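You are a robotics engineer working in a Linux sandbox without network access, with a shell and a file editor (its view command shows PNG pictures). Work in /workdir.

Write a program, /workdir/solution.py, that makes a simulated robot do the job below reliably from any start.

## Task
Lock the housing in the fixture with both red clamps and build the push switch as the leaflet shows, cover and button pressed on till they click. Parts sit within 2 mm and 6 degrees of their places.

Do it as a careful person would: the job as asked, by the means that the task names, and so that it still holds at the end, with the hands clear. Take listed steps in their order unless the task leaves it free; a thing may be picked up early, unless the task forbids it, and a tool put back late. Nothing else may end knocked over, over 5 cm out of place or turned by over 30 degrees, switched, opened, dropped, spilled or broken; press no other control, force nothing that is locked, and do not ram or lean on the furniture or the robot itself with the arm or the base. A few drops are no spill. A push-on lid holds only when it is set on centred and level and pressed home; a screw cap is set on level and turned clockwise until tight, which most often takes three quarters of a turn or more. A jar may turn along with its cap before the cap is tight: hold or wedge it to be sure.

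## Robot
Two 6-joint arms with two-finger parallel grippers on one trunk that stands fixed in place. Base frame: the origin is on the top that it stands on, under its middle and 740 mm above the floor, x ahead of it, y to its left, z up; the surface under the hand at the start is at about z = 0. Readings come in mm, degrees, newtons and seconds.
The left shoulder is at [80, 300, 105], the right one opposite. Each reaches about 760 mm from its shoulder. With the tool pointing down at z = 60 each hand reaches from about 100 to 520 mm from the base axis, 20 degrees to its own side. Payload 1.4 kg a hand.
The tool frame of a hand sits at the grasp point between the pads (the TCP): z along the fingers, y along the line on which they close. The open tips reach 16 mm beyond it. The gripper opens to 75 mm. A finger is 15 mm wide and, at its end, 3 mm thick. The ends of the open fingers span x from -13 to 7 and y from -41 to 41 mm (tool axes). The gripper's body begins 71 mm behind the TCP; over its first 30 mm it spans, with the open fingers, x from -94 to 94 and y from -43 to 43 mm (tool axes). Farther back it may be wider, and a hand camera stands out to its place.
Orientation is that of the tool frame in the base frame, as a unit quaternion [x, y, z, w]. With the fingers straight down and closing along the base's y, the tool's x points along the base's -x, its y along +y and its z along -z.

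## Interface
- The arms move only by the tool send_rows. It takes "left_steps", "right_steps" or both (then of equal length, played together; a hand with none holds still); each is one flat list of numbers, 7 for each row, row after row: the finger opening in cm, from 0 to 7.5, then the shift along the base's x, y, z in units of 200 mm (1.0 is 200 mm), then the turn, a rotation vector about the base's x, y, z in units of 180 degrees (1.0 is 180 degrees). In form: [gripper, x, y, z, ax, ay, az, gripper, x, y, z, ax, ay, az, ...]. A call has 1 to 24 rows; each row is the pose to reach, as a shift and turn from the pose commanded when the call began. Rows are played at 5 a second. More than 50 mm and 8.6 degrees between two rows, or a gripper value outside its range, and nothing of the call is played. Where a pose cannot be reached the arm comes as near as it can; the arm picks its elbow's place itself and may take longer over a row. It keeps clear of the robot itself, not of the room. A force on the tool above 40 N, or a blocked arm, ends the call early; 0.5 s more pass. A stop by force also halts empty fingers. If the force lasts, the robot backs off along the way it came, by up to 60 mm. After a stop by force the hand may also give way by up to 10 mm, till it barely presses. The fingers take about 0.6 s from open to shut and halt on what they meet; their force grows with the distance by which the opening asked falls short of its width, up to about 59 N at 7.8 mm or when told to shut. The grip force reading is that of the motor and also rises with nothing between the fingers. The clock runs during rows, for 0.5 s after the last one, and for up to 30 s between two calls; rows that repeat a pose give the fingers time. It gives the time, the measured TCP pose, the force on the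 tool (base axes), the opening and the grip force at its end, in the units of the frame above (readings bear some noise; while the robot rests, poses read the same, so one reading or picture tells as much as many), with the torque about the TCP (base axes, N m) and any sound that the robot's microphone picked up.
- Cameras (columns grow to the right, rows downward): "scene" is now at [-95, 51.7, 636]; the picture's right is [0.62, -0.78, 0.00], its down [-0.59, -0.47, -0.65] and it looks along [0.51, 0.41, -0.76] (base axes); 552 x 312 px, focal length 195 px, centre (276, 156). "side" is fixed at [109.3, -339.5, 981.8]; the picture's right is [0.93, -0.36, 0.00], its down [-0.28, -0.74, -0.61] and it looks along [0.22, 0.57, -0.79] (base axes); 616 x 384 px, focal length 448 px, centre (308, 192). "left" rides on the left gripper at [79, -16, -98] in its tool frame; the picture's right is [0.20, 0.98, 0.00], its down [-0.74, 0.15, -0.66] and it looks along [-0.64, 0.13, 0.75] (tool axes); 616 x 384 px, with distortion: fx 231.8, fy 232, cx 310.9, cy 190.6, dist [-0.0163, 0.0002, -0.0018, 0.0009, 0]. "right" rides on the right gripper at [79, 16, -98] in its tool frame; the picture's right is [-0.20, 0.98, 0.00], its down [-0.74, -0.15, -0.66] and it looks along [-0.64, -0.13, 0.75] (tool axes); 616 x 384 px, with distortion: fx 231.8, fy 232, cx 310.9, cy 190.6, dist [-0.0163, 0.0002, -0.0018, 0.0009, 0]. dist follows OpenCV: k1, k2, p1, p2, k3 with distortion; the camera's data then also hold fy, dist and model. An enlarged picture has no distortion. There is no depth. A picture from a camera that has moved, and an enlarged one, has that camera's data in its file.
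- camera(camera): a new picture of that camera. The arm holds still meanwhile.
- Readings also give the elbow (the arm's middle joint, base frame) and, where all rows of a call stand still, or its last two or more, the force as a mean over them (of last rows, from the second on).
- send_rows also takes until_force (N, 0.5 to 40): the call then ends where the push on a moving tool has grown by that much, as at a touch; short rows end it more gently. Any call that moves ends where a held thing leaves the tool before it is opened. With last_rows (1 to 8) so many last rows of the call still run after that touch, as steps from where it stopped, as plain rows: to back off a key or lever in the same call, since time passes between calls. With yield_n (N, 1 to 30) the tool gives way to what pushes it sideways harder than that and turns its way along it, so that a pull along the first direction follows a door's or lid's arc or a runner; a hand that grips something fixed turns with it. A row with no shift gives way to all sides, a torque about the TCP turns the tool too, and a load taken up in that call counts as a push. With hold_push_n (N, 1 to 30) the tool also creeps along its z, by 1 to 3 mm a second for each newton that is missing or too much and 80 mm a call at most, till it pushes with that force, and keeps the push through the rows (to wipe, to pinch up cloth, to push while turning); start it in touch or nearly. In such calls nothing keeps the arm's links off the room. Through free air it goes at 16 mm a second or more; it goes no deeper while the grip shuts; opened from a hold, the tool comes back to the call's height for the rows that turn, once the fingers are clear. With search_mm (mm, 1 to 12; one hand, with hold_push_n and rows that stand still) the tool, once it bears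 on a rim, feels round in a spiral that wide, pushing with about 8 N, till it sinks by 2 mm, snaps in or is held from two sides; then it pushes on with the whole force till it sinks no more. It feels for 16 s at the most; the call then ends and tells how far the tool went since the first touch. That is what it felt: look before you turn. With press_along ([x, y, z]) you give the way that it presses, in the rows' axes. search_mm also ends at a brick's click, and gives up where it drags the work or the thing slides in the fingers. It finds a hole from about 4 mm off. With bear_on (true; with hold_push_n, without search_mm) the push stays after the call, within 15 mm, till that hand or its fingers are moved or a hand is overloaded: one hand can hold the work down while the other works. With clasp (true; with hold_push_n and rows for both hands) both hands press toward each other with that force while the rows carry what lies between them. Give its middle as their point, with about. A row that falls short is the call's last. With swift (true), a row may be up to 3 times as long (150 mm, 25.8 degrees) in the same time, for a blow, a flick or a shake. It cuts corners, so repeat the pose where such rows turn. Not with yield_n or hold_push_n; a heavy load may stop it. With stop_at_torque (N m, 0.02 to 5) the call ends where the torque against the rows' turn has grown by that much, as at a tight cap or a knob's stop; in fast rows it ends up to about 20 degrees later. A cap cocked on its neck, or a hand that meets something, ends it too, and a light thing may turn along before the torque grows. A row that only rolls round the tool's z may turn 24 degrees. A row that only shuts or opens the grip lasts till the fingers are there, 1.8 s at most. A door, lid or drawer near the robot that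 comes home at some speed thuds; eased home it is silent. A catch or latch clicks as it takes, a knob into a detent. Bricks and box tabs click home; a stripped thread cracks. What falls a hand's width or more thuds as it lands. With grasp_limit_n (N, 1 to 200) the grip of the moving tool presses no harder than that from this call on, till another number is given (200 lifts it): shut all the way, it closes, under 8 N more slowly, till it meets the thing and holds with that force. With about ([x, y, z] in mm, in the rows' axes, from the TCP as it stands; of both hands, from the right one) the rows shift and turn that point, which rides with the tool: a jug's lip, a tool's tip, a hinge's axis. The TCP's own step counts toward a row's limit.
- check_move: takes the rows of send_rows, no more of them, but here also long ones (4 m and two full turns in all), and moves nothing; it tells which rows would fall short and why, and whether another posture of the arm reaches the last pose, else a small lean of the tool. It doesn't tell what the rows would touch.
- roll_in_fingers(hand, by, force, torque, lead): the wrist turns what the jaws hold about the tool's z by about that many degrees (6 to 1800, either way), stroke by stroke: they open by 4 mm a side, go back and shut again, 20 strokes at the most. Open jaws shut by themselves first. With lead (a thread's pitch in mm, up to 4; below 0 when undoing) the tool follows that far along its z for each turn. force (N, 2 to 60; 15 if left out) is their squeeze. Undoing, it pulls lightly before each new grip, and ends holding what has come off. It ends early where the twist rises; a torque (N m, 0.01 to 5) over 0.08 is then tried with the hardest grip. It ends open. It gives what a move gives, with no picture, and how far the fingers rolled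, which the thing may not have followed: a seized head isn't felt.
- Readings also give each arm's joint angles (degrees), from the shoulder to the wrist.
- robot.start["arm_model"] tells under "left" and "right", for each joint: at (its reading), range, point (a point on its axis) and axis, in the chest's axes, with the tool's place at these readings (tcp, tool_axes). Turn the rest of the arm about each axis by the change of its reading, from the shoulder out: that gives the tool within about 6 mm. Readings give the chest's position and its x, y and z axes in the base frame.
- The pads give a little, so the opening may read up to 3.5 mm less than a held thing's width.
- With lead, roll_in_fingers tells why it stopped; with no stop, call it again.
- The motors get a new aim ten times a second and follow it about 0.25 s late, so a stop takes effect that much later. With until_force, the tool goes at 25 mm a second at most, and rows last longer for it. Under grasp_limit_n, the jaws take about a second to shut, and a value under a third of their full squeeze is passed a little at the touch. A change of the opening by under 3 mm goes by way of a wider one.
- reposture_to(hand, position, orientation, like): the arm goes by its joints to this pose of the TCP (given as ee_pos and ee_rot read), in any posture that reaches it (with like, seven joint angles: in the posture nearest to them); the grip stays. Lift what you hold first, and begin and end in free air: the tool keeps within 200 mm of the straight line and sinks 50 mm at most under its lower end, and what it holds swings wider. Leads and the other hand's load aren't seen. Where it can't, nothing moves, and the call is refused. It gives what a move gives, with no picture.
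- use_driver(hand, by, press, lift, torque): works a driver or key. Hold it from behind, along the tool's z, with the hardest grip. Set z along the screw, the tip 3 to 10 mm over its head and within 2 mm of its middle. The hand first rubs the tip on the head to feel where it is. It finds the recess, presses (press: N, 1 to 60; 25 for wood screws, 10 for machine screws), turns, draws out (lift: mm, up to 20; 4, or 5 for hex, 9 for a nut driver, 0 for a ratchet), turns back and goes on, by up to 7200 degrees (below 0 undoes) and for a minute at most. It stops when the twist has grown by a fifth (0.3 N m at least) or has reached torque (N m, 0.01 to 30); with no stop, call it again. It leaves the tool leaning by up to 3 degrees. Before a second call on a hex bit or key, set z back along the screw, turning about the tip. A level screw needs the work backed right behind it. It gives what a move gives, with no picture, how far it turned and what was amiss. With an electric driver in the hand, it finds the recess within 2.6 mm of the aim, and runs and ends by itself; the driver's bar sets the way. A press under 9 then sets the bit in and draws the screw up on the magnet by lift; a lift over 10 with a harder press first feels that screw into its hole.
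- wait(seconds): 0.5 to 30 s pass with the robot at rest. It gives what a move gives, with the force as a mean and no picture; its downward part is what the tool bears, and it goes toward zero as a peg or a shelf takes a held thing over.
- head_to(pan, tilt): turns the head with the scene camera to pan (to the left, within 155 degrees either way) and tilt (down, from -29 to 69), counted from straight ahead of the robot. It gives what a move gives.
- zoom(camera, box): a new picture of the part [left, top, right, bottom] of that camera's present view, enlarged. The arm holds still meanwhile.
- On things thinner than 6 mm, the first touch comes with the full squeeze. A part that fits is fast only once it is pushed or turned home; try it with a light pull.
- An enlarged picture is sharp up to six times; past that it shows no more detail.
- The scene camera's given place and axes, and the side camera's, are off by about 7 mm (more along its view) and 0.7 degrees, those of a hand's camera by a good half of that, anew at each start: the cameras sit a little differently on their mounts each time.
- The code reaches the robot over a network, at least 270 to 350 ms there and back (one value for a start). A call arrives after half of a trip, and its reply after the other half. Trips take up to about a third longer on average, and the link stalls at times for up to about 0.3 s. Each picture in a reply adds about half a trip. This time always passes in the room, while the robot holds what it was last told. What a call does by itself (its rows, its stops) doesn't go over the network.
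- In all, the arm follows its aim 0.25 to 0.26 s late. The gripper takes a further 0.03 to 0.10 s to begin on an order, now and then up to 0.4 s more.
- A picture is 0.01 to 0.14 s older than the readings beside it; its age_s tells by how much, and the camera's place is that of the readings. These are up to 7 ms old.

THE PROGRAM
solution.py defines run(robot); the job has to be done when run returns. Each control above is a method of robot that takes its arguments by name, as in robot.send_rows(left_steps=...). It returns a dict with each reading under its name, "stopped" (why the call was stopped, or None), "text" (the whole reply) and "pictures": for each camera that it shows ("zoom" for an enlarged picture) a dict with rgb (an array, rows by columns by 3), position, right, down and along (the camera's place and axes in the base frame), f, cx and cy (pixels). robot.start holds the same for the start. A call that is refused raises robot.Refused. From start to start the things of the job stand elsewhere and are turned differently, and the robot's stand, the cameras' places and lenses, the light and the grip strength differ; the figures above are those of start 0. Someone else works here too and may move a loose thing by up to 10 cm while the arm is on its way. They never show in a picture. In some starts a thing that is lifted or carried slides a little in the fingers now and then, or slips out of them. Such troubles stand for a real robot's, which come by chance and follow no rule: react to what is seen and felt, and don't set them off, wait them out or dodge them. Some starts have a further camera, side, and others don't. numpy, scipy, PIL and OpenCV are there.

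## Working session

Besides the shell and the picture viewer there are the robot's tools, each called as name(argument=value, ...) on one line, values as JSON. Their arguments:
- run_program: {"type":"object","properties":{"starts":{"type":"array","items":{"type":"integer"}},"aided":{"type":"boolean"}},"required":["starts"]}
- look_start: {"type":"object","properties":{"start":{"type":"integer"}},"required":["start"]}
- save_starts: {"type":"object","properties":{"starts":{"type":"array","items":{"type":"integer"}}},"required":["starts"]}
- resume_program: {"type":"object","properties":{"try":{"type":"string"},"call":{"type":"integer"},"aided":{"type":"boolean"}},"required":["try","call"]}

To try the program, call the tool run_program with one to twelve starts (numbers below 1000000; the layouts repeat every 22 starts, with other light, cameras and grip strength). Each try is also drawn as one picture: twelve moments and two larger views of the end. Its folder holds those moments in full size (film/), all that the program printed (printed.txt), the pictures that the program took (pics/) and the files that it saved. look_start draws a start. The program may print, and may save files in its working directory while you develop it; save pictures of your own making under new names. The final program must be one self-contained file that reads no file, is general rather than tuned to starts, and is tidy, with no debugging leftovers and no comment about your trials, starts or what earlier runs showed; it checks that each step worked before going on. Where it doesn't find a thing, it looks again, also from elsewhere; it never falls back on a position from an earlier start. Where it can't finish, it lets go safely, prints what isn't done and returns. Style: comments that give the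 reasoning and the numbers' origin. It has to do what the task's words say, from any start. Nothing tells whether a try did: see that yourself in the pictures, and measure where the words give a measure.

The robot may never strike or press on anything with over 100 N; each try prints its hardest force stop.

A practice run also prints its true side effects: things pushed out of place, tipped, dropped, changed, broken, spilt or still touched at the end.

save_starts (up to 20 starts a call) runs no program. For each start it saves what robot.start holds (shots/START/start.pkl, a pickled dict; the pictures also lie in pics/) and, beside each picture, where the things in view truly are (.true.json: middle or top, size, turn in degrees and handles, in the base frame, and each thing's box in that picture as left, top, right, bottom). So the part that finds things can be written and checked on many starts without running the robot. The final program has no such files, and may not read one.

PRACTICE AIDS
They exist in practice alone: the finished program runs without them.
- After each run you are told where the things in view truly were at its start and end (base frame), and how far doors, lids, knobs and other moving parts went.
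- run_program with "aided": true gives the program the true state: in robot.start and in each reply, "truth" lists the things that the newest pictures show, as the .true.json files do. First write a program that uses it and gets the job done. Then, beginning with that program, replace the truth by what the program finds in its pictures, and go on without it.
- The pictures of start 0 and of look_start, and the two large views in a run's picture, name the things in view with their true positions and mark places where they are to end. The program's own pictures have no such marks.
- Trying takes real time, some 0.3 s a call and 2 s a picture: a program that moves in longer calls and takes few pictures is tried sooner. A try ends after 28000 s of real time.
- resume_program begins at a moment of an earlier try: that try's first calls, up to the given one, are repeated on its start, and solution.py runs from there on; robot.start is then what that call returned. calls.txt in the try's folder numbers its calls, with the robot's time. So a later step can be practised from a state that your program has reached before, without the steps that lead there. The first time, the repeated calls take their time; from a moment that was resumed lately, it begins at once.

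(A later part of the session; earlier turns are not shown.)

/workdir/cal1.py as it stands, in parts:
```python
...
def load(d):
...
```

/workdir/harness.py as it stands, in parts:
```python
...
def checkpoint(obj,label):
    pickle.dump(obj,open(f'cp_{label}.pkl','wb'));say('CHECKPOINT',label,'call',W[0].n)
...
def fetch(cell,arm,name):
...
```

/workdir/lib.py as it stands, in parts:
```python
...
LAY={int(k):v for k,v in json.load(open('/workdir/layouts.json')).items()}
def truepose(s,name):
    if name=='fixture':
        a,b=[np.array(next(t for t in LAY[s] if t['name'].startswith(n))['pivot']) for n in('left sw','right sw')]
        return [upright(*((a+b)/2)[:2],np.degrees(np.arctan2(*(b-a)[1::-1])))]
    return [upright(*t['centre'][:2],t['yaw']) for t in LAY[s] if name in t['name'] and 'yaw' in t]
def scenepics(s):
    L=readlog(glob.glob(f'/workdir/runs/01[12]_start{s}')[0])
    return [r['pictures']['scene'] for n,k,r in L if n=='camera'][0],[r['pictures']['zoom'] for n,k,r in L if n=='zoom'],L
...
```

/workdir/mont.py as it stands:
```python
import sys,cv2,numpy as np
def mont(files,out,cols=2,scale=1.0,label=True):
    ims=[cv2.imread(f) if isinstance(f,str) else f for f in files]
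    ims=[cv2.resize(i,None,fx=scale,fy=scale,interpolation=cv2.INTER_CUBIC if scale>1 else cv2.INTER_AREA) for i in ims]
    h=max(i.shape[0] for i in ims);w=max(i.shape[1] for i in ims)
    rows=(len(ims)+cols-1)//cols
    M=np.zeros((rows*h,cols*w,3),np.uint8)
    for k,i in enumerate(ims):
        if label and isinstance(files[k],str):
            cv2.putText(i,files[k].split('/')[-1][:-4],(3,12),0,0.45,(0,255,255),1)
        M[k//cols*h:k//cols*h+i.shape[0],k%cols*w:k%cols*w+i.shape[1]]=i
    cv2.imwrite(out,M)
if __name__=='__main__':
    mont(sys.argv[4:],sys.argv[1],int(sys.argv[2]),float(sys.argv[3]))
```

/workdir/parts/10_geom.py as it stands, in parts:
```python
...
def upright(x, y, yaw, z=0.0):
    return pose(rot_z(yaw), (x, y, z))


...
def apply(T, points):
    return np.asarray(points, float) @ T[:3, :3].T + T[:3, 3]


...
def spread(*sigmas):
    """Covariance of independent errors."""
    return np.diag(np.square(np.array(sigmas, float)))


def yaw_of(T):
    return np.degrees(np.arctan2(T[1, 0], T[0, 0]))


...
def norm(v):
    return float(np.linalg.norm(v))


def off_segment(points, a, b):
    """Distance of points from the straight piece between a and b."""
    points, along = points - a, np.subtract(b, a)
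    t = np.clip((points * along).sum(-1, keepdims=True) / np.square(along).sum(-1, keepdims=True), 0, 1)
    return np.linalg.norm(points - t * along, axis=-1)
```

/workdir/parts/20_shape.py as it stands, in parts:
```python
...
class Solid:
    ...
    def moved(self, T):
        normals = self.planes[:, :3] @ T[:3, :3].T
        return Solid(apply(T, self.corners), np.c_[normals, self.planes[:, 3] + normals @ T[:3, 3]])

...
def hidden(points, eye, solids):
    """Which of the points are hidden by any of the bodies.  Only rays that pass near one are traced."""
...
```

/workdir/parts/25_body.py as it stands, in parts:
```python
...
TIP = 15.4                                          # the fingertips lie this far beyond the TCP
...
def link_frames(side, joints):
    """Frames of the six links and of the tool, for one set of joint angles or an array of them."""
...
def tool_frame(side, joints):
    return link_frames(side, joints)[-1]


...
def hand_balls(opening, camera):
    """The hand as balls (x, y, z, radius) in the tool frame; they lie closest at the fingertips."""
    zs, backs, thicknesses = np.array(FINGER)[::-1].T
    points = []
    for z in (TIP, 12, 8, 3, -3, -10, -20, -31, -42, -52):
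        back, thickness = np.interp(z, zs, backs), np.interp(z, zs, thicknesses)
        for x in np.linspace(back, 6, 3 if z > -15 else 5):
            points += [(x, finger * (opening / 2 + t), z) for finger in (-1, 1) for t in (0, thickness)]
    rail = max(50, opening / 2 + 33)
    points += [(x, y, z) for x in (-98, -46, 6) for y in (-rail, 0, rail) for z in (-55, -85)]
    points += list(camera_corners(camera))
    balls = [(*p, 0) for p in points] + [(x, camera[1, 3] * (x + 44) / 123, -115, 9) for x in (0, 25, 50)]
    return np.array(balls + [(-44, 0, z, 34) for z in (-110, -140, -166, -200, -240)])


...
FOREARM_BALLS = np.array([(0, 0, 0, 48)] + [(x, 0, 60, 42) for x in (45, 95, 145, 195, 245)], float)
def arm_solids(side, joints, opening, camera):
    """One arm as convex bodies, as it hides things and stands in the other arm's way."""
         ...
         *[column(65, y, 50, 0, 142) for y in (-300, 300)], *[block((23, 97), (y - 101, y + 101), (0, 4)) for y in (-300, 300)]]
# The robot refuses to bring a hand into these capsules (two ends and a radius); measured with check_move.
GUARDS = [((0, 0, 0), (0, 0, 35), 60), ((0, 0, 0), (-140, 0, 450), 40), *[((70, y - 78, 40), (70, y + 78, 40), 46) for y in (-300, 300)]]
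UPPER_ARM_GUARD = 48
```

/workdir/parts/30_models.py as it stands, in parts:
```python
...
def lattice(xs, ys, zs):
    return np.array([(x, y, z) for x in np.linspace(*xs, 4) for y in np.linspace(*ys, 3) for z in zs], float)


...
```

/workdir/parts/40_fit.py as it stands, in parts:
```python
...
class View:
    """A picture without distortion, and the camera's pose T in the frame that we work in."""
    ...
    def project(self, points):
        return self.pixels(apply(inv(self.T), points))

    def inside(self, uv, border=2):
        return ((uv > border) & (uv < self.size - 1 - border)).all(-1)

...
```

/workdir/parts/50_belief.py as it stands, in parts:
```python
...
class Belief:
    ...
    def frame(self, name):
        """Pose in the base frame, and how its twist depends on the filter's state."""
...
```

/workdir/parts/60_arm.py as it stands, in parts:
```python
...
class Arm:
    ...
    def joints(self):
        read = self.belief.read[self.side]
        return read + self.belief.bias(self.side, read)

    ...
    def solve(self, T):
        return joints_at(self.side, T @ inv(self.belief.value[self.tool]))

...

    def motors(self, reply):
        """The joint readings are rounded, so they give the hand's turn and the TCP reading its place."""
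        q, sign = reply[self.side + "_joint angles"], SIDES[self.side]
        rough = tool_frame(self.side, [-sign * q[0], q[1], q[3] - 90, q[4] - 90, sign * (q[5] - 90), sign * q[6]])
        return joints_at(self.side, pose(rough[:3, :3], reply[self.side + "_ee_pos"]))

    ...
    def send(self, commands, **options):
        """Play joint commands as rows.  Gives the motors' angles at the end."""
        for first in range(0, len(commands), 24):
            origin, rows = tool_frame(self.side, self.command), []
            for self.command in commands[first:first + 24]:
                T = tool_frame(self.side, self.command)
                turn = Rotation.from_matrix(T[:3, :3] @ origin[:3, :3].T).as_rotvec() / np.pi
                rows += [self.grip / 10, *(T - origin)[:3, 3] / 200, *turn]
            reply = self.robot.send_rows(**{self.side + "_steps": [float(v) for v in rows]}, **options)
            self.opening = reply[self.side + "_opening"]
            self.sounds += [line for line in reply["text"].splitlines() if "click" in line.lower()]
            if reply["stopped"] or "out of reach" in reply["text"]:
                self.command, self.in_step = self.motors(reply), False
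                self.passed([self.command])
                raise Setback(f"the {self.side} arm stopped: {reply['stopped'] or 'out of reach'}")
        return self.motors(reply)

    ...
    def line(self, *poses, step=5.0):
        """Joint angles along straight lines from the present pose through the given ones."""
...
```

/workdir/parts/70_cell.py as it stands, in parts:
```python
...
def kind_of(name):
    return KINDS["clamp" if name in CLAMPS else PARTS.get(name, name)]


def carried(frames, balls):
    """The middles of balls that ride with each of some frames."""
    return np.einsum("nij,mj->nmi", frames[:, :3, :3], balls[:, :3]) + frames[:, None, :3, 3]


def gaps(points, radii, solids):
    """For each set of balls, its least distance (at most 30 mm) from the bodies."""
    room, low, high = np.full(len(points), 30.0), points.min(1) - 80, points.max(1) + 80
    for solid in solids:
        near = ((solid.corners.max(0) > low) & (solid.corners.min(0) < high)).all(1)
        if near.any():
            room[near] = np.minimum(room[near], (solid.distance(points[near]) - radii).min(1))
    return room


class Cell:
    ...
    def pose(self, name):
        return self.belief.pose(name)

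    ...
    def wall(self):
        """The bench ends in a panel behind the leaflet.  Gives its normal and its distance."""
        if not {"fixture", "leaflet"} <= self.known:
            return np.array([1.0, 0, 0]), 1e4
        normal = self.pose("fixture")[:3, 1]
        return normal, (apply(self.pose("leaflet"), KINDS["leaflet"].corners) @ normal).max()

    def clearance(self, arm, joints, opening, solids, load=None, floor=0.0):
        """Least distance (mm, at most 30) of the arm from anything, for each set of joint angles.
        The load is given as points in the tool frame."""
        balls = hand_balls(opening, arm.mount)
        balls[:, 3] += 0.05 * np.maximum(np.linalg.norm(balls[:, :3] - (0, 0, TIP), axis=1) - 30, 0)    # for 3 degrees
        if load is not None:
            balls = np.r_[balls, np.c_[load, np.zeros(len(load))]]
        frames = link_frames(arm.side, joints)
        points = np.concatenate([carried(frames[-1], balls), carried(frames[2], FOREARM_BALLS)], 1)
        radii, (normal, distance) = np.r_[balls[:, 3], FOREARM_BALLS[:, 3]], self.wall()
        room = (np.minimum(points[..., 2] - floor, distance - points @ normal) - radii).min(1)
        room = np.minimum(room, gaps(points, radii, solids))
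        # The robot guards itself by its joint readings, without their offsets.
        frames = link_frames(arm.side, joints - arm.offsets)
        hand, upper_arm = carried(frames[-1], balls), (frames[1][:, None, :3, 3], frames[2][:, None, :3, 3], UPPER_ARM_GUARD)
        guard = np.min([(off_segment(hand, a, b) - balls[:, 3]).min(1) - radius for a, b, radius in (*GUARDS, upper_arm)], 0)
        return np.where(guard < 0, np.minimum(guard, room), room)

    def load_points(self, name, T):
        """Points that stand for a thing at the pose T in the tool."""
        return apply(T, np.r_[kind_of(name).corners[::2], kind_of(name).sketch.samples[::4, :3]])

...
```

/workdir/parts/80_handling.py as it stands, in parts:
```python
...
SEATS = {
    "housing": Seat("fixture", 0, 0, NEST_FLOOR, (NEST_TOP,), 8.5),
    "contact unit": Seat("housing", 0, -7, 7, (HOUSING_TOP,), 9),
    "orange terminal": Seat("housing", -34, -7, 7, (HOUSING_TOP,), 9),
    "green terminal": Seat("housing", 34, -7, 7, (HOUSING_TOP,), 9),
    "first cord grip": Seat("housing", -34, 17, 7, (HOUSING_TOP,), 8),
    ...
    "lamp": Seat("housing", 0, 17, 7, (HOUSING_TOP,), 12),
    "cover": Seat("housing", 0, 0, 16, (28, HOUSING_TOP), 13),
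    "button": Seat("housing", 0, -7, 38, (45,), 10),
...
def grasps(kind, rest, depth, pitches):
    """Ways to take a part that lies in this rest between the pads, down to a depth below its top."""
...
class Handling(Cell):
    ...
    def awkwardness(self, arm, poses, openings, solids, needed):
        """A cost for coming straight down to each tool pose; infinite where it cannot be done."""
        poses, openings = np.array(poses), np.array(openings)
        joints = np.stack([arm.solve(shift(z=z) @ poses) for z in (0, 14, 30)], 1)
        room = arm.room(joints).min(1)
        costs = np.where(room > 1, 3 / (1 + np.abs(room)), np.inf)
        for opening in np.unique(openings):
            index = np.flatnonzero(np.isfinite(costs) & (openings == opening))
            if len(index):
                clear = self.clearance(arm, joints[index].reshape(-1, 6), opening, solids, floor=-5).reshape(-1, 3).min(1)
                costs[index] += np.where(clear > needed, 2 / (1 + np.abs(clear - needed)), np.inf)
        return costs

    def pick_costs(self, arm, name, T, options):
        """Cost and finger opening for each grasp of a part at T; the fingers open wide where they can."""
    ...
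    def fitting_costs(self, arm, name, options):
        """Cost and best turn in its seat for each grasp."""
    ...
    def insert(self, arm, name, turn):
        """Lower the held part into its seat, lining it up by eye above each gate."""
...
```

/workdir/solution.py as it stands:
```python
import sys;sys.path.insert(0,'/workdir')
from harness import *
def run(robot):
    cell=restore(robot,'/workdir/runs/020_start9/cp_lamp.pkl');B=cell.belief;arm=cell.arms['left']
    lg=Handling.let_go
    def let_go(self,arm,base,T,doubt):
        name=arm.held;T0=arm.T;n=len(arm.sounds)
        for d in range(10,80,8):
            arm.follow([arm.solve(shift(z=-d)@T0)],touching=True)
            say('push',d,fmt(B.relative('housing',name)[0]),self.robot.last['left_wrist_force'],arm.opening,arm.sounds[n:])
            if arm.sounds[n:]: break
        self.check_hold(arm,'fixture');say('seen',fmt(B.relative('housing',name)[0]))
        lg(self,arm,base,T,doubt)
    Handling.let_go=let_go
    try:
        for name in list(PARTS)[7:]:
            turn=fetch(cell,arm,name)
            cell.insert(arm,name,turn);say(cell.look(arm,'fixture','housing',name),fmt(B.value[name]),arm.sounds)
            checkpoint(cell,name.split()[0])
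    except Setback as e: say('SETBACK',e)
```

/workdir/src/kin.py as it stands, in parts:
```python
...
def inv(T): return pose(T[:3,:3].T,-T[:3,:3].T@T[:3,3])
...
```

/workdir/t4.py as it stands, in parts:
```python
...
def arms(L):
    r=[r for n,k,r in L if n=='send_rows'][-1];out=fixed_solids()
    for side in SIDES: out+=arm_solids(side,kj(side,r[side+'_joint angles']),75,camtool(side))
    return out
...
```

```bash
cd /workdir && python3 - <<'EOF'
p='parts/70_cell.py';s=open(p).read()
old=s[s.index("    def clearance("):s.index("    def load_points(")]
new='''    def clearance(self, arm, joints, opening, solids, load=None, floor=0.0):
        """Least distance (mm, at most 30) of the arm from anything, for each set of joint angles.
        The load is given as points in the tool frame."""
        balls = hand_balls(opening, arm.mount)
        if load is not None:
            balls = np.r_[balls, np.c_[load, np.zeros(len(load))]]
        frames = link_frames(arm.side, joints)
        points = np.concatenate([carried(frames[-1], balls), carried(frames[2], FOREARM_BALLS)], 1)
        radii, (normal, distance) = np.r_[balls[:, 3], FOREARM_BALLS[:, 3]], self.wall()
        room = (np.minimum(points[..., 2] - floor, distance - points @ normal) - radii).min(1)
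        return np.min([room, gaps(points, radii, solids), arm.guard(joints, opening)], 0)

'''
s=s.replace(old,new)
old=s[s.index("def carried("):s.index("def gaps(")]
s=s.replace(old,"")
open(p,'w').write(s)
p='parts/25_body.py';s=open(p).read()
s=s.replace('''    return np.array(balls + [(-44, 0, z, 34) for z in (-110, -140, -166, -200, -240)])
''','''    balls = np.array(balls + [(-44, 0, z, 34) for z in (-110, -140, -166, -200, -240)])
    balls[:, 3] += 0.05 * np.maximum(np.linalg.norm(balls[:, :3] - (0, 0, TIP), axis=1) - 30, 0)    # for 3 degrees of error
    return balls


def carried(frames, balls):
    """The middles of balls that ride with each of some frames."""
    return np.einsum("nij,mj->nmi", frames[:, :3, :3], balls[:, :3]) + frames[:, None, :3, 3]
''')
s=s.replace("35), 60), ((0, 0, 0), (-140, 0, 450), 40)","35), 54), ((0, 0, 0), (-140, 0, 450), 34)").replace("40), 46) for","40), 38) for").replace("UPPER_ARM_GUARD = 48","UPPER_ARM_GUARD = 42")
s=s.replace("; measured with check_move.",".\n# They were measured with check_move and are right to about 10 mm.")
open(p,'w').write(s)
p='parts/60_arm.py';s=open(p).read()
s=s.replace('''    def motors(self''','''    def guard(self, joints, opening):
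        """Distance of the hand from where the robot refuses to take it; that goes by the joint readings."""
        frames, balls = link_frames(self.side, joints - self.offsets), hand_balls(opening, self.mount)
        hand, upper_arm = carried(frames[-1], balls), (frames[1][:, None, :3, 3], frames[2][:, None, :3, 3], UPPER_ARM_GUARD)
        return np.min([(off_segment(hand, a, b) - balls[:, 3]).min(1) - radius for a, b, radius in (*GUARDS, upper_arm)], 0)

    def motors(self''')
open(p,'w').write(s)
p='parts/80_handling.py';s=open(p).read()
s=s.replace('''                costs[index] += np.where(clear > needed''','''                costs[index] += 0.5 * np.maximum(12 - arm.guard(joints[index, 0], opening), 0)
                costs[index] += np.where(clear > needed''')
open(p,'w').write(s)
EOF
cat > t7.py <<'EOF'
from harness import *
c=pickle.load(open('runs/020_start9/cp_lamp.pkl','rb'));arm=c.arms['left'];name='cover'
c.belief.put(name,upright(124.3,142.6,14.7),spread(1,1,1,1,1,1))
G=grasps(kind_of(name),np.eye(4),SEATS[name].depth,(-30,-20,-10,0,10,20,30))
p,op=c.pick_costs(arm,name,c.pose(name),G);f,turn=c.fitting_costs(arm,name,G)
J=arm.solve(np.array([c.pose(name)@g.T for g in G]))
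print(np.c_[p,f,J,arm.guard(J,72)])
EOF
python3 t7.py
```

```text
[[    inf    0.52  -84.63  -17.33   53.37  -31.37   29.16  100.3    -9.03]
 [    inf    0.54  -73.99  -20.4    53.98  -34.58   19.48   88.32   -6.05]
 [    inf    0.59  -63.25  -19.89   53.77  -36.38    9.17   77.6    -2.01]
 [   4.91    0.7   -53.42  -16.12   52.77  -36.93   -0.66   68.01    2.88]
 [    inf    1.22  -45.12  -10.03   50.7   -35.79   -9.33   59.36    9.01]
 [    inf     inf  -38.5    -2.18   48.05  -33.65  -16.61   51.4    14.37]
 [    inf     inf  -33.45    6.79   44.9   -30.62  -22.58   43.92   18.81]
 [    inf     inf  -52.46  -10.42   48.75  -25.43  -26.76 -116.17    8.63]
 [    inf     inf  -61.88  -15.98   51.17  -29.97  -18.82 -104.48    3.39]
 [   8.04     inf  -72.29  -18.54   52.9   -33.34   -9.45  -93.24   -1.14]
 [    inf    0.71  -82.77  -17.75   53.86  -35.54    0.44  -82.63   -5.1 ]
 [    inf    0.57  -92.36  -13.97   53.66  -36.07    9.89  -72.69   -7.37]
 [    inf    0.52 -100.44   -7.55   52.68  -35.62   18.26  -63.35   -8.14]
 [    inf    0.49 -106.83    0.83   50.96  -34.21   25.34  -54.46  -10.34]]
```

resume_program(try="020_start9", call=250)

```text
start 9: the program ran to its end; ended at 572 s after 47 calls; force stops 1, the hardest at 44 N; side effects: sw housing is still touched; sw cover is still touched; picture: runs/028_start9/film.png
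truly, at the start (base frame, mm): long switch housing middle [74.0, 551.0, 11.0], turned 141.0 degrees; orange mains terminal middle [368.0, 383.0, 13.0], turned 142.0 degrees; green load terminal middle [147.0, -117.0, 13.0], turned 165.0 degrees; contact unit middle [264.0, 479.0, 20.0], turned 109.0 degrees; cord grip middle [97.0, 58.0, 12.0], turned -127.0 degrees; cord grip middle [347.0, -119.0, 12.0], turned -46.0 degrees; pilot lamp middle [345.0, 621.0, 16.0], turned -104.0 degrees; switch cover middle [117.0, 137.0, 10.0], turned 15.0 degrees; button cap middle [325.0, -7.0, 8.0], turned 44.0 degrees; left swing clamp middle [271.0, 253.0, 83.0], turned to 0.0 degrees (shut 90.0, open 0.0); leaflet middle [560.0, 121.0, 133.0], turned -96.0 degrees; right swing clamp middle [271.0, 87.0, 83.0], turned to 0.0 degrees (shut 90.0, open 0.0)
truly, at the end (base frame, mm): long switch housing middle [275.0, 170.0, 73.0], turned -90.0 degrees; orange mains terminal middle [268.0, 204.0, 82.0], turned -90.0 degrees; green load terminal middle [268.0, 136.0, 82.0], turned -90.0 degrees; contact unit middle [268.0, 170.0, 89.0], turned -90.0 degrees; cord grip middle [292.0, 204.0, 81.0], turned -89.0 degrees; cord grip middle [347.0, -119.0, 12.0], turned -46.0 degrees; pilot lamp middle [292.0, 170.0, 85.0], turned -154.0 degrees; switch cover middle [275.0, 170.0, 89.0], turned -90.0 degrees; button cap middle [325.0, -7.0, 8.0], turned 44.0 degrees; left swing clamp middle [275.0, 249.0, 83.0], turned to 90.0 degrees (shut 90.0, open 0.0); right swing clamp middle [275.0, 91.0, 83.0], turned to 90.0 degrees (shut 90.0, open 0.0); leaflet middle [560.0, 121.0, 133.0], turned -96.0 degrees
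truly, parts that move: left swing clamp turns from 90 (shut) to 0 (open) degrees: 0 at the start, 0 to 90 on the way, 90 at the end; right swing clamp turns from 90 (shut) to 0 (open) degrees: 0 at the start, 0 to 90 on the way, 90 at the end
```

```bash
cd /workdir && cut -c1-170 runs/028_start9/trace.txt
```

```text
[251]    travel left [-56.  -5.  32. -17.   2.  46.] err [-0.1  0.1  0.2 -0.4  0.2  0.1] 2.5s
[252]    fit cover sup 0.88 mer 0.87 L1069 f429 off (7.4 1.1 -1.0 | 0.0 0.0 -0.3) sig 7.8 2.2 0.7s
[252] cover [np.True_] (124.3 142.7 -0.0 | 0.0 0.0 14.7)
[252] grasp 3 (0.0 0.0 21.4 | 0.0 180.0 0.0) 64.0 0 5.654156239175403
[253]    travel left [-53. -18.  48. -30.  -0.  68.] err [ 0.6 -0.5  0.1  0.   0.1 -0.7] 2.0s
[254]    fit cover sup 0.86 mer 0.85 L1355 f451 off (0.3 -1.3 -1.2 | 0.3 0.3 0.1) sig 2.9 0.8 0.8s
[255]    settle (1.7 -2.1 1.6 | -0.7 0.4 -0.1) -> (0.4 -0.4 1.7 | -1.1 -0.0 0.4) in 1
[257]    fit cover sup 0.83 mer 0.82 L1454 f434 off (-0.5 -1.4 -0.0 | 0.1 0.0 0.2) sig 1.8 0.6 0.7s
[259]    settle (-0.9 -2.6 -0.6 | 0.1 -0.3 0.2) -> (0.3 0.8 0.3 | -1.3 0.3 0.1) in 2
[260]    fit cover sup 0.83 mer 0.83 L1484 f442 off (-0.2 -0.5 -0.0 | -0.0 0.1 0.0) sig 1.0 0.4 0.1s
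[261]    settle (0.8 1.1 0.6 | -1.4 0.4 0.1) -> (0.4 -0.9 0.4 | -0.9 0.4 0.1) in 1
[264]    fit cover sup 0.85 mer 0.84 L1317 f433 off (0.3 0.3 -0.0 | 1.1 0.0 -0.0) sig 1.5 2.7 0.7s
[264] held 55.4 (-0.1 0.1 22.1 | -0.0 179.5 -1.7)
[265]    travel left [-37.   2.  11. -12.  -1. -53.] err [-0.1  0.3  0.2 -0.  -0.2  0.2] 8.5s
[266]    fit housing sup 0.51 mer 0.49 L934 f354 off (-1.2 -0.4 -1.8 | -0.4 1.4 -0.0) sig 3.4 0.9 1.3s
[266]    fit cover sup 0.74 mer 0.73 L1079 f354 off (0.0 -0.0 -0.2 | -0.1 0.1 -0.1) sig 0.8 1.6 0.5s
[269]    settle (0.3 2.1 16.1 | -1.1 0.0 -0.0) -> (0.2 0.3 -0.1 | 0.7 0.3 0.2) in 3
[270]    fit housing sup 0.52 mer 0.51 L928 f359 off (-0.5 0.6 -0.7 | 0.2 -0.8 0.1) sig 1.8 0.7 1.4s
[270]    fit cover sup 0.79 mer 0.79 L1092 f359 off (0.0 0.0 -0.0 | -0.1 0.0 0.0) sig 0.8 1.6 0.6s
[273]    settle (1.5 0.4 0.9 | 0.6 -0.3 0.1) -> (0.5 -0.1 1.6 | 1.0 -0.5 0.1) in 3
[274]    fit housing sup 0.54 mer 0.53 L907 f364 off (0.1 -0.1 -0.2 | 0.1 -0.4 -0.0) sig 1.0 0.6 0.7s
[274]    fit cover sup 0.79 mer 0.79 L1110 f364 off (-0.0 0.0 -0.0 | -0.0 0.0 0.0) sig 0.8 1.6 0.5s
[277]    settle (0.8 -0.5 1.9 | 1.0 -0.8 0.1) -> (-0.2 -0.3 1.0 | 1.1 0.1 -0.2) in 3
[278]    fit housing sup 0.51 mer 0.51 L755 f363 off (-0.1 0.6 0.1 | 0.0 0.1 -0.0) sig 1.4 0.6 1.2s
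[278]    fit cover sup 0.78 mer 0.78 L1107 f363 off (0.0 0.0 0.0 | -0.0 -0.0 0.0) sig 0.8 1.6 0.4s
[284]    settle (-0.8 -0.5 1.4 | 1.1 0.3 -0.2) -> (-0.2 0.7 0.4 | 0.7 0.6 -0.2) in 6
[285]    fit housing sup 0.55 mer 0.55 L782 f364 off (0.6 -0.7 -0.4 | 0.0 -0.1 -0.0) sig 1.1 0.6 0.5s
[285]    fit cover sup 0.78 mer 0.78 L1109 f364 off (0.0 0.0 -0.0 | -0.0 -0.0 -0.0) sig 0.8 1.6 0.5s
[285] entry (0.0 0.8 4.8 | 1.7 -1.3 -0.3)
[286] down (-0.3 0.4 26.0 | 0.3 -0.3 -0.3) [-0.7, 1.0, 2.2]
[287]    fit housing sup 0.50 mer 0.50 L634 f370 off (0.0 -0.0 0.1 | 0.1 0.1 -0.1) sig 1.0 0.5 0.5s
[287]    fit cover sup 0.76 mer 0.76 L1129 f370 off (-0.0 -0.1 0.2 | -0.1 0.0 -0.0) sig 0.8 1.6 0.4s
[287] seen (-0.1 0.7 26.3 | 0.2 -0.4 -0.3)
[287]    settle (-0.3 -0.7 0.3 | -0.8 -0.3 -0.3) -> (-0.3 -0.7 0.3 | -0.8 -0.3 -0.3) in 0
[288]    fit housing sup 0.53 mer 0.53 L636 f372 off (0.0 0.0 -0.1 | 0.1 0.0 -0.1) sig 0.5 0.5 0.2s
[288]    fit cover sup 0.76 mer 0.76 L1133 f372 off (-0.0 -0.0 -0.0 | -0.1 -0.0 -0.0) sig 0.8 1.6 0.5s
[288]    settle (-0.3 -0.7 0.2 | -0.9 -0.3 -0.3) -> (-0.3 -0.7 0.2 | -0.9 -0.3 -0.3) in 0
[288] entry (-0.2 0.7 4.2 | 0.1 -0.4 -0.3)
[289]   TEXT send_rows None heard: snap
[289] down (-0.5 -0.5 17.0 | -0.4 0.0 0.0) [4.8, -0.8, 12.1]
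[290]    fit housing sup 0.50 mer 0.49 L661 f375 off (-0.2 -0.3 -0.0 | 0.1 0.6 0.1) sig 1.1 0.5 0.5s
[290]    fit cover sup 0.75 mer 0.75 L1120 f375 off (0.2 -0.0 -0.1 | 0.1 -0.3 -0.0) sig 0.8 1.6 0.4s
[290] seen (-0.1 0.1 17.1 | -0.4 -0.8 -0.1)
[291] push 10 (-0.4 -0.4 16.5 | -0.3 -0.7 -0.1) [4.8, -2.6, 13.4] 55.4 []
[292] push 18 (-0.3 -0.3 16.2 | 0.3 -1.1 -0.0) [2.4, -2.6, 18.1] 55.4 []
[293] push 26 (-0.0 0.1 14.8 | 0.7 -1.4 -0.0) [2.4, -2.6, 23.0] 55.4 []
[294] push 34 (-1.0 -1.2 12.7 | 0.8 -1.5 -0.0) [0.9, -2.1, 27.5] 55.4 []
[295] push 42 (-1.1 -1.4 9.9 | 1.1 -1.6 -0.0) [1.5, -1.9, 31.8] 55.8 []
[296] push 50 (-1.3 -1.1 9.4 | 1.3 -1.7 0.1) [1.6, -2.6, 36.7] 55.8 []
[297]   TEXT send_rows stopped in row 3 (left hand): the force on the tool passed its limit at 44 N (the readings are from after the stop); the commanded pose is now the 
[297] SETBACK the left arm stopped: stopped in row 3 (left hand): the force on the tool passed its limit at 44 N (the readings are from after the stop); the commanded pos
```

```bash
cd /workdir && python3 - <<'EOF'
p='parts/60_arm.py';s=open(p).read()
s=s.replace('''[line for line in reply["text"].splitlines() if "click" in line.lower()]''','''[line for line in reply["text"].splitlines() if line.startswith("heard")]''')
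open(p,'w').write(s)
p='parts/80_handling.py';s=open(p).read()
s=s.replace('0, 0, 16, (28, HOUSING_TOP)','0, 0, 17, (28, HOUSING_TOP)')
open(p,'w').write(s)
s=open('solution.py').read()
s=s.replace("n=len(arm.sounds)\n","n=N[0]\n").replace("        for d in range(10,80,8):\n","        for d in range(10,60,8):\n            if arm.sounds[n:]: break\n").replace("turn=fetch(cell,arm,name)","turn=fetch(cell,arm,name);N[0]=len(arm.sounds);checkpoint(cell,'got'+name)").replace("def run(robot):","N=[0]\ndef run(robot):")
open('solution.py','w').write(s)
EOF
```

```text
(no output)
```

resume_program(try="020_start9", call=250)

```text
start 9: the program ran to its end; ended at 501 s after 7 calls; force stops 0; side effects: none; picture: runs/029_start9/film.png
truly, at the start (base frame, mm): long switch housing middle [74.0, 551.0, 11.0], turned 141.0 degrees; orange mains terminal middle [368.0, 383.0, 13.0], turned 142.0 degrees; green load terminal middle [147.0, -117.0, 13.0], turned 165.0 degrees; contact unit middle [264.0, 479.0, 20.0], turned 109.0 degrees; cord grip middle [97.0, 58.0, 12.0], turned -127.0 degrees; cord grip middle [347.0, -119.0, 12.0], turned -46.0 degrees; pilot lamp middle [345.0, 621.0, 16.0], turned -104.0 degrees; switch cover middle [117.0, 137.0, 10.0], turned 15.0 degrees; button cap middle [325.0, -7.0, 8.0], turned 44.0 degrees; left swing clamp middle [271.0, 253.0, 83.0], turned to 0.0 degrees (shut 90.0, open 0.0); leaflet middle [560.0, 121.0, 133.0], turned -96.0 degrees; right swing clamp middle [271.0, 87.0, 83.0], turned to 0.0 degrees (shut 90.0, open 0.0)
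truly, at the end (base frame, mm): long switch housing middle [275.0, 170.0, 73.0], turned -90.0 degrees; orange mains terminal middle [268.0, 205.0, 82.0], turned -90.0 degrees; green load terminal middle [268.0, 137.0, 82.0], turned -90.0 degrees; contact unit middle [268.0, 170.0, 89.0], turned -90.0 degrees; cord grip middle [292.0, 205.0, 81.0], turned -90.0 degrees; cord grip middle [347.0, -119.0, 12.0], turned -46.0 degrees; pilot lamp middle [292.0, 170.0, 85.0], turned -156.0 degrees; switch cover middle [121.0, 116.0, 28.0], turned 16.0 degrees; button cap middle [325.0, -7.0, 8.0], turned 44.0 degrees; right swing clamp middle [275.0, 91.0, 83.0], turned to 90.0 degrees (shut 90.0, open 0.0); left swing clamp middle [275.0, 249.0, 83.0], turned to 90.0 degrees (shut 90.0, open 0.0); leaflet middle [560.0, 121.0, 133.0], turned -96.0 degrees
truly, parts that move: left swing clamp turns from 90 (shut) to 0 (open) degrees: 0 at the start, 0 to 90 on the way, 90 at the end; right swing clamp turns from 90 (shut) to 0 (open) degrees: 0 at the start, 0 to 90 on the way, 90 at the end
```

```bash
cd /workdir && cut -c1-170 runs/029_start9/trace.txt | grep -v "settle\|travel" | tail -52
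```

```text
[252]    fit cover sup 0.88 mer 0.88 L1073 f430 off (7.2 1.1 -0.9 | -0.0 0.0 -0.3) sig 7.8 2.2 0.6s
[252] cover [np.True_] (124.1 142.8 -0.0 | -0.0 0.0 14.7)
[252] grasp 3 (0.0 0.0 21.4 | 0.0 180.0 0.0) 64.0 0 5.712917720311106
[254]    fit cover sup 0.86 mer 0.86 L1352 f450 off (0.3 -1.4 -1.3 | 0.3 0.3 0.0) sig 3.0 0.8 0.8s
[257]    fit cover sup 0.06 mer 0.05 L1446 f441 off (-1.2 -0.5 -2.0 | -0.0 0.1 0.2) sig 1.9 0.6 0.7s
[257] SETBACK the cover is not where it was
```

```bash
cd /workdir && cat runs/029_start9/trace.txt | cut -c1-200; rm v/a.png; R=runs/029_start9/fits; python3 mont.py v/a.png 3 0.42 $R/*.jpg; ls runs/029_start9 runs/029_start9/film; tail -8 runs/029_start9/calls.txt
```

```text
[251]    travel left [-56.  -5.  32. -17.   2.  46.] err [ 0.  -0.   0.2 -0.4  0.2  0. ] 2.1s
[252]    fit cover sup 0.88 mer 0.88 L1073 f430 off (7.2 1.1 -0.9 | -0.0 0.0 -0.3) sig 7.8 2.2 0.6s
[252] cover [np.True_] (124.1 142.8 -0.0 | -0.0 0.0 14.7)
[252] grasp 3 (0.0 0.0 21.4 | 0.0 180.0 0.0) 64.0 0 5.712917720311106
[253]    travel left [-53. -18.  48. -30.  -0.  68.] err [ 0.5 -0.7  0.2 -0.1  0.2 -0.6] 1.9s
[254]    fit cover sup 0.86 mer 0.86 L1352 f450 off (0.3 -1.4 -1.3 | 0.3 0.3 0.0) sig 3.0 0.8 0.8s
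[255]    settle (1.7 -2.3 1.5 | -0.9 0.5 0.0) -> (0.9 -2.0 -0.3 | 0.8 -0.2 0.2) in 1
[257]    fit cover sup 0.06 mer 0.05 L1446 f441 off (-1.2 -0.5 -2.0 | -0.0 0.1 0.2) sig 1.9 0.6 0.7s
[257] SETBACK the cover is not where it was
runs/029_start9:
calls.txt
film
film.png
fits
pics
printed.txt
solution.py
trace.txt

runs/029_start9/film:
00_488s.png
01_488s.png
02_488s.png
03_488s.png
04_488s.png
05_488s.png
06_501s.png
07_501s.png
08_501s.png
09_501s.png
10_501s.png
11_501s.png
250 488.6 s zoom
251 491.9 s send_rows
252 492.3 s zoom
253 495.6 s send_rows
254 496.0 s zoom
255 498.6 s send_rows
256 500.6 s send_rows
257 501.0 s zoom
```

View /workdir/v/a.png

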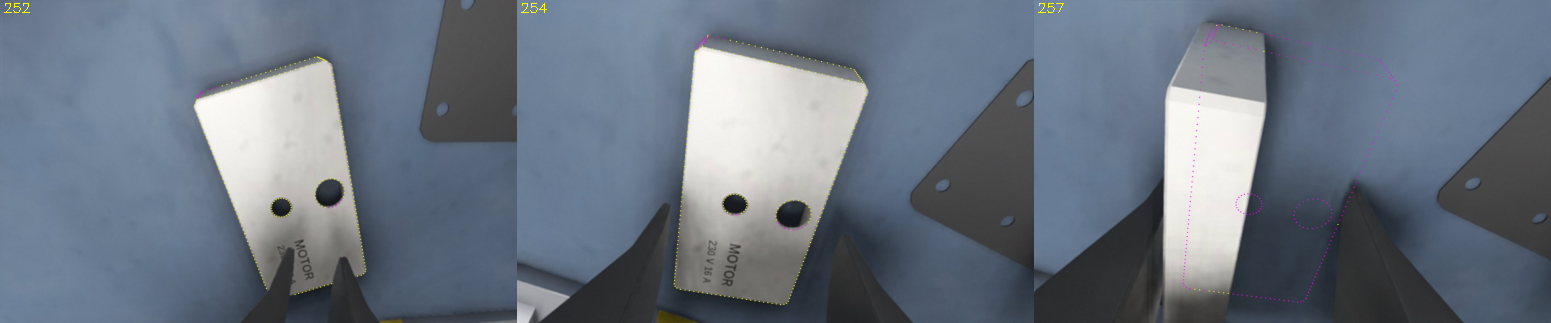

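```bash
cd /workdir
cat t4.py; python3 - <<'EOF'
import sys;sys.path.insert(0,'/workdir')
from lib import *
st=pickle.load(open('shots/9/start.pkl','rb'));c=Handling(type('R',(),dict(start=st)));arm=c.arms['left']
b=hand_balls(75,arm.mount)
for J in (PARKED,[0,-44,30,-30,0,0],[0,-44,22,-22,0,0],[0,-44,25,-10,0,0],[0,-35,15,-10,0,0],arm.joints):
    J=np.array(J,float);T=tool_frame('left',J);P=apply(T,b[:,:3]);print(J,T[:3,3],(P[:,2]-b[:,3]).min(),(P[:,0]+b[:,3]).max(),arm.guard(J[None],75))
for S in range(22):
    F=truepose(S,'fixture')[0];L=truepose(S,'leaflet')[0];st=pickle.load(open(f'shots/{S}/start.pkl','rb'))
    print(S,F[:2,3],round(yaw_of(F)),'leaf',L[:2,3],round(yaw_of(L)),(inv(F)@L)[:2,3],st['left_ee_pos'],st['right_ee_pos'],st['pictures']['scene']['rgb'].shape[:2],'side' in st['pictures'])
EOF
```

```text
from lib import *
from kin import joints as kj,camtool
def arms(L):
    r=[r for n,k,r in L if n=='send_rows'][-1];out=fixed_solids()
    for side in SIDES: out+=arm_solids(side,kj(side,r[side+'_joint angles']),75,camtool(side))
    return out
cams=pickle.load(open('v/scenecams.pkl','rb'))
KEY={'contact unit':'contact','orange terminal':'orange','green terminal':'green','cord grip':'cord'}
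if __name__=='__main__':
  for s in map(int,sys.argv[1:]):
    v=mosaic(s);L=scenepics(s)[2];S=Search(v,arms(L));line=f'{s}: ';t=time.time()
    B=Belief();B.read['head']=v.given;B.put('cam',np.eye(4),spread(6,6,9,.5,.5,.5),'head')
    wall=None
    def allowed(P):
        ok=(P[:,0]>-80)&(np.hypot(P[:,0]-60,np.abs(P[:,1])-300)<820)
        if name in('fixture','leaflet'): return ok&(np.hypot(P[:,0],P[:,1])<800)
        return ok&(P@wall[0]<wall[1])
    for name,k in KINDS.items():
        def cov(T):
            B.put(name,T,level_spread(T,100,.3,.1,30));return B.doubt('cam',name)
        res=[];big=name in('fixture','leaflet')
        for p in S.patches(k,k.coloured[:,2].mean(),(350,0),750,allowed)[:3 if big else 5]:
            h=np.degrees(np.arctan2(p[1],p[0]))-90
            f=S.locate(k,p,130 if name=='leaflet' else 8 if big else .45*k.radius,k.rests()[:1],cov,(h-70,h+70) if name=='leaflet' else None)
            if f: res.append(f)
        res.sort(key=lambda f:-f.support-f.score)
        Ts=truepose(s,KEY.get(name,name));line+=f' {name[:4]} '
        shown=0
        for f in res:
            d=min([norm((f.T-T)[:2,3]) for T in Ts]+[999])
            if d<(50 if big else 30): line+=f'[{f.support*100:.0f} {f.score*100:.0f} d{d:.0f}]'
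            elif f.support+f.score>1.1: line+=f'<{f.support*100:.0f} {f.score*100:.0f} L{f.length:.0f} @{f.T[0,3]:.0f},{f.T[1,3]:.0f}>'
        if big:
            f=res[0];cov(f.T);B.observe('cam',name,f.T,f.information,f.pull,spread(*([1]*3+[.3]*3 if name=='fixture' else [5]*3+[2]*3)));v.T=B.pose('cam');S.others=S.others+[x.moved(B.pose(name)) for x in k.shape.solids]
        if name=='leaflet': n=B.pose('fixture')[:3,1];wall=n,(apply(B.pose('leaflet'),k.corners)@n).max()
    print(line,f'{time.time()-t:.0f}s',flush=True)
[  0. -44.  37. -30.   0.   0.] [241.95 300.   165.92] 149.4774043433733 292.6020402435712 [15.42]
[  0. -44.  30. -30.   0.   0.] [255.09 300.   208.97] 193.18899971626354 292.8694368291063 [40.4]
[  0. -44.  22. -22.   0.   0.] [236.57 300.   238.89] 223.11003837869077 274.3459463913754 [47.83]
[  0. -44.  25. -10.   0.   0.] [186.74 300.   199.9 ] 182.98306943743003 251.28040093470466 [17.28]
[  0. -35.  15. -10.   0.   0.] [220.32 300.   231.33] 214.45272620448029 283.182238264994 [39.64]
[ -0.52  25.04 -13.55 -10.78  -0.8    0.72] [396.8 294.1 114.5] 97.9345434049795 502.44951788205606 [89.73]
0 [385.5 208.5] -135 leaf [538. -27.] -136 [ 58.69 274.36] [397.7, 294.5, 122.2] [306.4, -295.6, 128.2] (312, 552) True
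1 [314.5 138. ] -135 leaf [491. -89.] -130 [ 36.92 285.16] [398.3, 294.4, 123.0] [310.8, -294.8, 183.1] (312, 552) True
2 [350.  173.5] -135 leaf [581. -19.] -141 [-28.5  299.34] [398.3, 294.2, 123.5] [308.5, -295.4, 129.2] (312, 552) True
3 [385.5 208.5] -135 leaf [562. -23.] -136 [ 38.89 288.5 ] [185.6, 627.6, 118.4] [308.8, -295.4, 129.8] (312, 552) True
4 [275. 170.] -90 leaf [546.  -3.] -93 [173. 271.] [396.9, 294.6, 116.5] [398.0, -294.7, 122.3] (312, 552) True
5 [314.5 138. ] -135 leaf [524. -93.] -125 [ 16.53 311.41] [397.5, 293.8, 117.9] [299.4, -242.8, 126.1] (312, 552) True
6 [275. 170.] -90 leaf [589. 111.] -81 [ 59. 314.] [397.8, 294.5, 118.2] [398.2, -294.5, 125.0] (312, 552) True
7 [314.5 138. ] -135 leaf [522. -12.] -150 [-39.58 252.96] [397.0, 294.3, 114.9] [388.4, -219.5, 122.4] (312, 552) True
8 [225. 220.] -90 leaf [461. 259.] -94 [-39. 236.] [160.9, 542.5, 123.7] [397.5, -295.1, 125.3] (312, 552) True
9 [275. 170.] -90 leaf [560. 121.] -96 [ 49. 285.] [396.8, 294.1, 114.5] [397.8, -295.0, 121.8] (312, 552) True
10 [385.5 208.5] -135 leaf [580. -26.] -144 [ 28.28 303.35] [167.0, 535.4, 120.7] [306.9, -295.3, 128.0] (312, 552) True
11 [385.5 208.5] -135 leaf [519. -23.] -150 [ 69.3  258.09] [186.5, 628.8, 107.5] [385.6, -230.0, 185.3] (312, 552) True
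12 [385.5 208.5] -135 leaf [560. -70.] -140 [ 73.54 320.32] [398.3, 293.6, 112.0] [307.1, -294.9, 128.1] (312, 552) True
13 [385.5 208.5] -135 leaf [582. -25.] -134 [ 26.16 304.06] [398.7, 294.7, 129.0] [307.5, -295.4, 128.1] (312, 552) True
14 [385.5 208.5] -135 leaf [595.   2.] -145 [ -2.12 294.16] [397.9, 295.1, 115.3] [388.0, -218.2, 121.5] (312, 552) True
15 [314.5 208.5] -135 leaf [513. -28.] -131 [ 26.87 307.59] [397.8, 294.3, 124.4] [309.7, -294.6, 293.1] (312, 552) True
16 [314.5 138. ] -135 leaf [ 449. -127.] -103 [ 93.48 282.09] [398.5, 294.5, 128.1] [309.6, -295.1, 133.0] (312, 552) True
17 [385.5 208.5] -135 leaf [564.   2.] -141 [ 19.8  272.24] [397.6, 293.8, 116.1] [387.5, -218.5, 128.6] (312, 552) True
18 [ 357.  -180.5] -45 leaf [601. -60.] -44 [ 88.42 257.37] [388.0, 220.6, 137.2] [398.0, -295.0, 121.8] (312, 552) True
19 [385.5 208.5] -135 leaf [602. -27.] -134 [ 13.44 319.61] [397.7, 294.3, 113.8] [307.6, -294.7, 127.6] (312, 552) True
20 [385.5 208.5] -135 leaf [574. -31.] -140 [ 36.06 302.64] [397.3, 294.0, 123.4] [309.2, -295.1, 129.3] (312, 552) True
21 [ 286.5 -180.5] -45 leaf [550.  -4.] -48 [ 61.52 311.13] [299.5, 242.5, 133.2] [186.1, -629.4, 117.7] (312, 552) True
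```

```bash
cd /workdir && cat > t7.py <<'EOF'
from harness import *
v=View(scenepics(9)[0]);st=pickle.load(open('shots/9/start.pkl','rb'));c=Handling(type('R',(),dict(start=st)))
print(v.eye)
for post in ([-44,22,-22],[-44,37,-30]):
  for h in (0,30,45,60,75,90):
    hid=[]
    for S in range(22):
        O=list(STAND)+[s.moved(truepose(S,n)[0]) for n in('fixture','leaflet') for s in KINDS[n].shape.solids]
        for side,sg in SIDES.items(): O+=arm_solids(side,np.array([sg*h,*post,0,0.]),75,c.arms[side].mount)
        for t in LAY[S]:
            if 'yaw' in t and t['name']!='leaflet':
                P=np.array(t['centre'])+lattice((-8,8),(-8,8),[0,8])
                if (hidden(P,v.eye,O)|~v.inside(v.project(P))).mean()>.4: hid.append(S)
    print(post,h,len(hid),hid)
EOF
python3 t7.py
```

```text
[-91.7  -0.1 619.1]
[-44, 22, -22] 0 34 [0, 1, 2, 2, 3, 4, 4, 5, 5, 6, 6, 7, 8, 8, 8, 9, 10, 11, 11, 11, 12, 13, 14, 14, 15, 15, 16, 18, 19, 19, 20, 20, 21, 21]
[-44, 22, -22] 30 15 [0, 1, 2, 3, 4, 4, 5, 6, 6, 8, 8, 9, 9, 11, 16]
[-44, 22, -22] 45 12 [1, 2, 4, 4, 4, 5, 6, 8, 8, 9, 11, 16]
[-44, 22, -22] 60 12 [1, 2, 4, 4, 4, 5, 6, 8, 8, 9, 11, 16]
[-44, 22, -22] 75 37 [0, 0, 1, 1, 2, 2, 4, 4, 4, 4, 4, 5, 5, 5, 8, 8, 8, 9, 9, 10, 10, 11, 11, 13, 14, 15, 15, 15, 16, 16, 16, 17, 18, 18, 18, 19, 21]
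[-44, 22, -22] 90 57 [0, 0, 0, 1, 1, 2, 2, 2, 3, 3, 4, 4, 4, 4, 4, 5, 5, 5, 6, 6, 7, 8, 8, 8, 8, 8, 9, 9, 9, 10, 10, 11, 11, 11, 11, 12, 12, 13, 14, 14, 15, 15, 15, 15, 16, 16, 16, 16, 17, 18, 18, 18, 19, 19, 20, 20, 21]
[-44, 37, -30] 0 37 [0, 1, 2, 2, 3, 3, 3, 4, 4, 4, 4, 5, 5, 6, 6, 7, 8, 8, 9, 9, 9, 10, 10, 11, 11, 11, 12, 12, 13, 14, 15, 16, 19, 20, 20, 21, 21]
[-44, 37, -30] 30 20 [0, 1, 2, 3, 4, 4, 4, 4, 5, 6, 6, 8, 8, 8, 9, 9, 10, 11, 15, 16]
[-44, 37, -30] 45 14 [1, 2, 4, 4, 4, 5, 6, 8, 8, 8, 9, 9, 11, 16]
[-44, 37, -30] 60 13 [1, 2, 4, 4, 4, 5, 6, 8, 8, 9, 9, 11, 16]
[-44, 37, -30] 75 32 [0, 1, 1, 2, 2, 4, 4, 4, 4, 5, 5, 5, 8, 8, 9, 9, 10, 11, 11, 13, 15, 15, 15, 16, 16, 16, 17, 18, 18, 18, 19, 21]
[-44, 37, -30] 90 53 [0, 0, 1, 1, 2, 2, 2, 3, 4, 4, 4, 4, 4, 5, 5, 5, 6, 7, 8, 8, 8, 8, 8, 9, 9, 9, 10, 10, 11, 11, 11, 11, 12, 12, 13, 14, 14, 15, 15, 15, 16, 16, 16, 16, 17, 18, 18, 18, 19, 19, 20, 20, 21]
```

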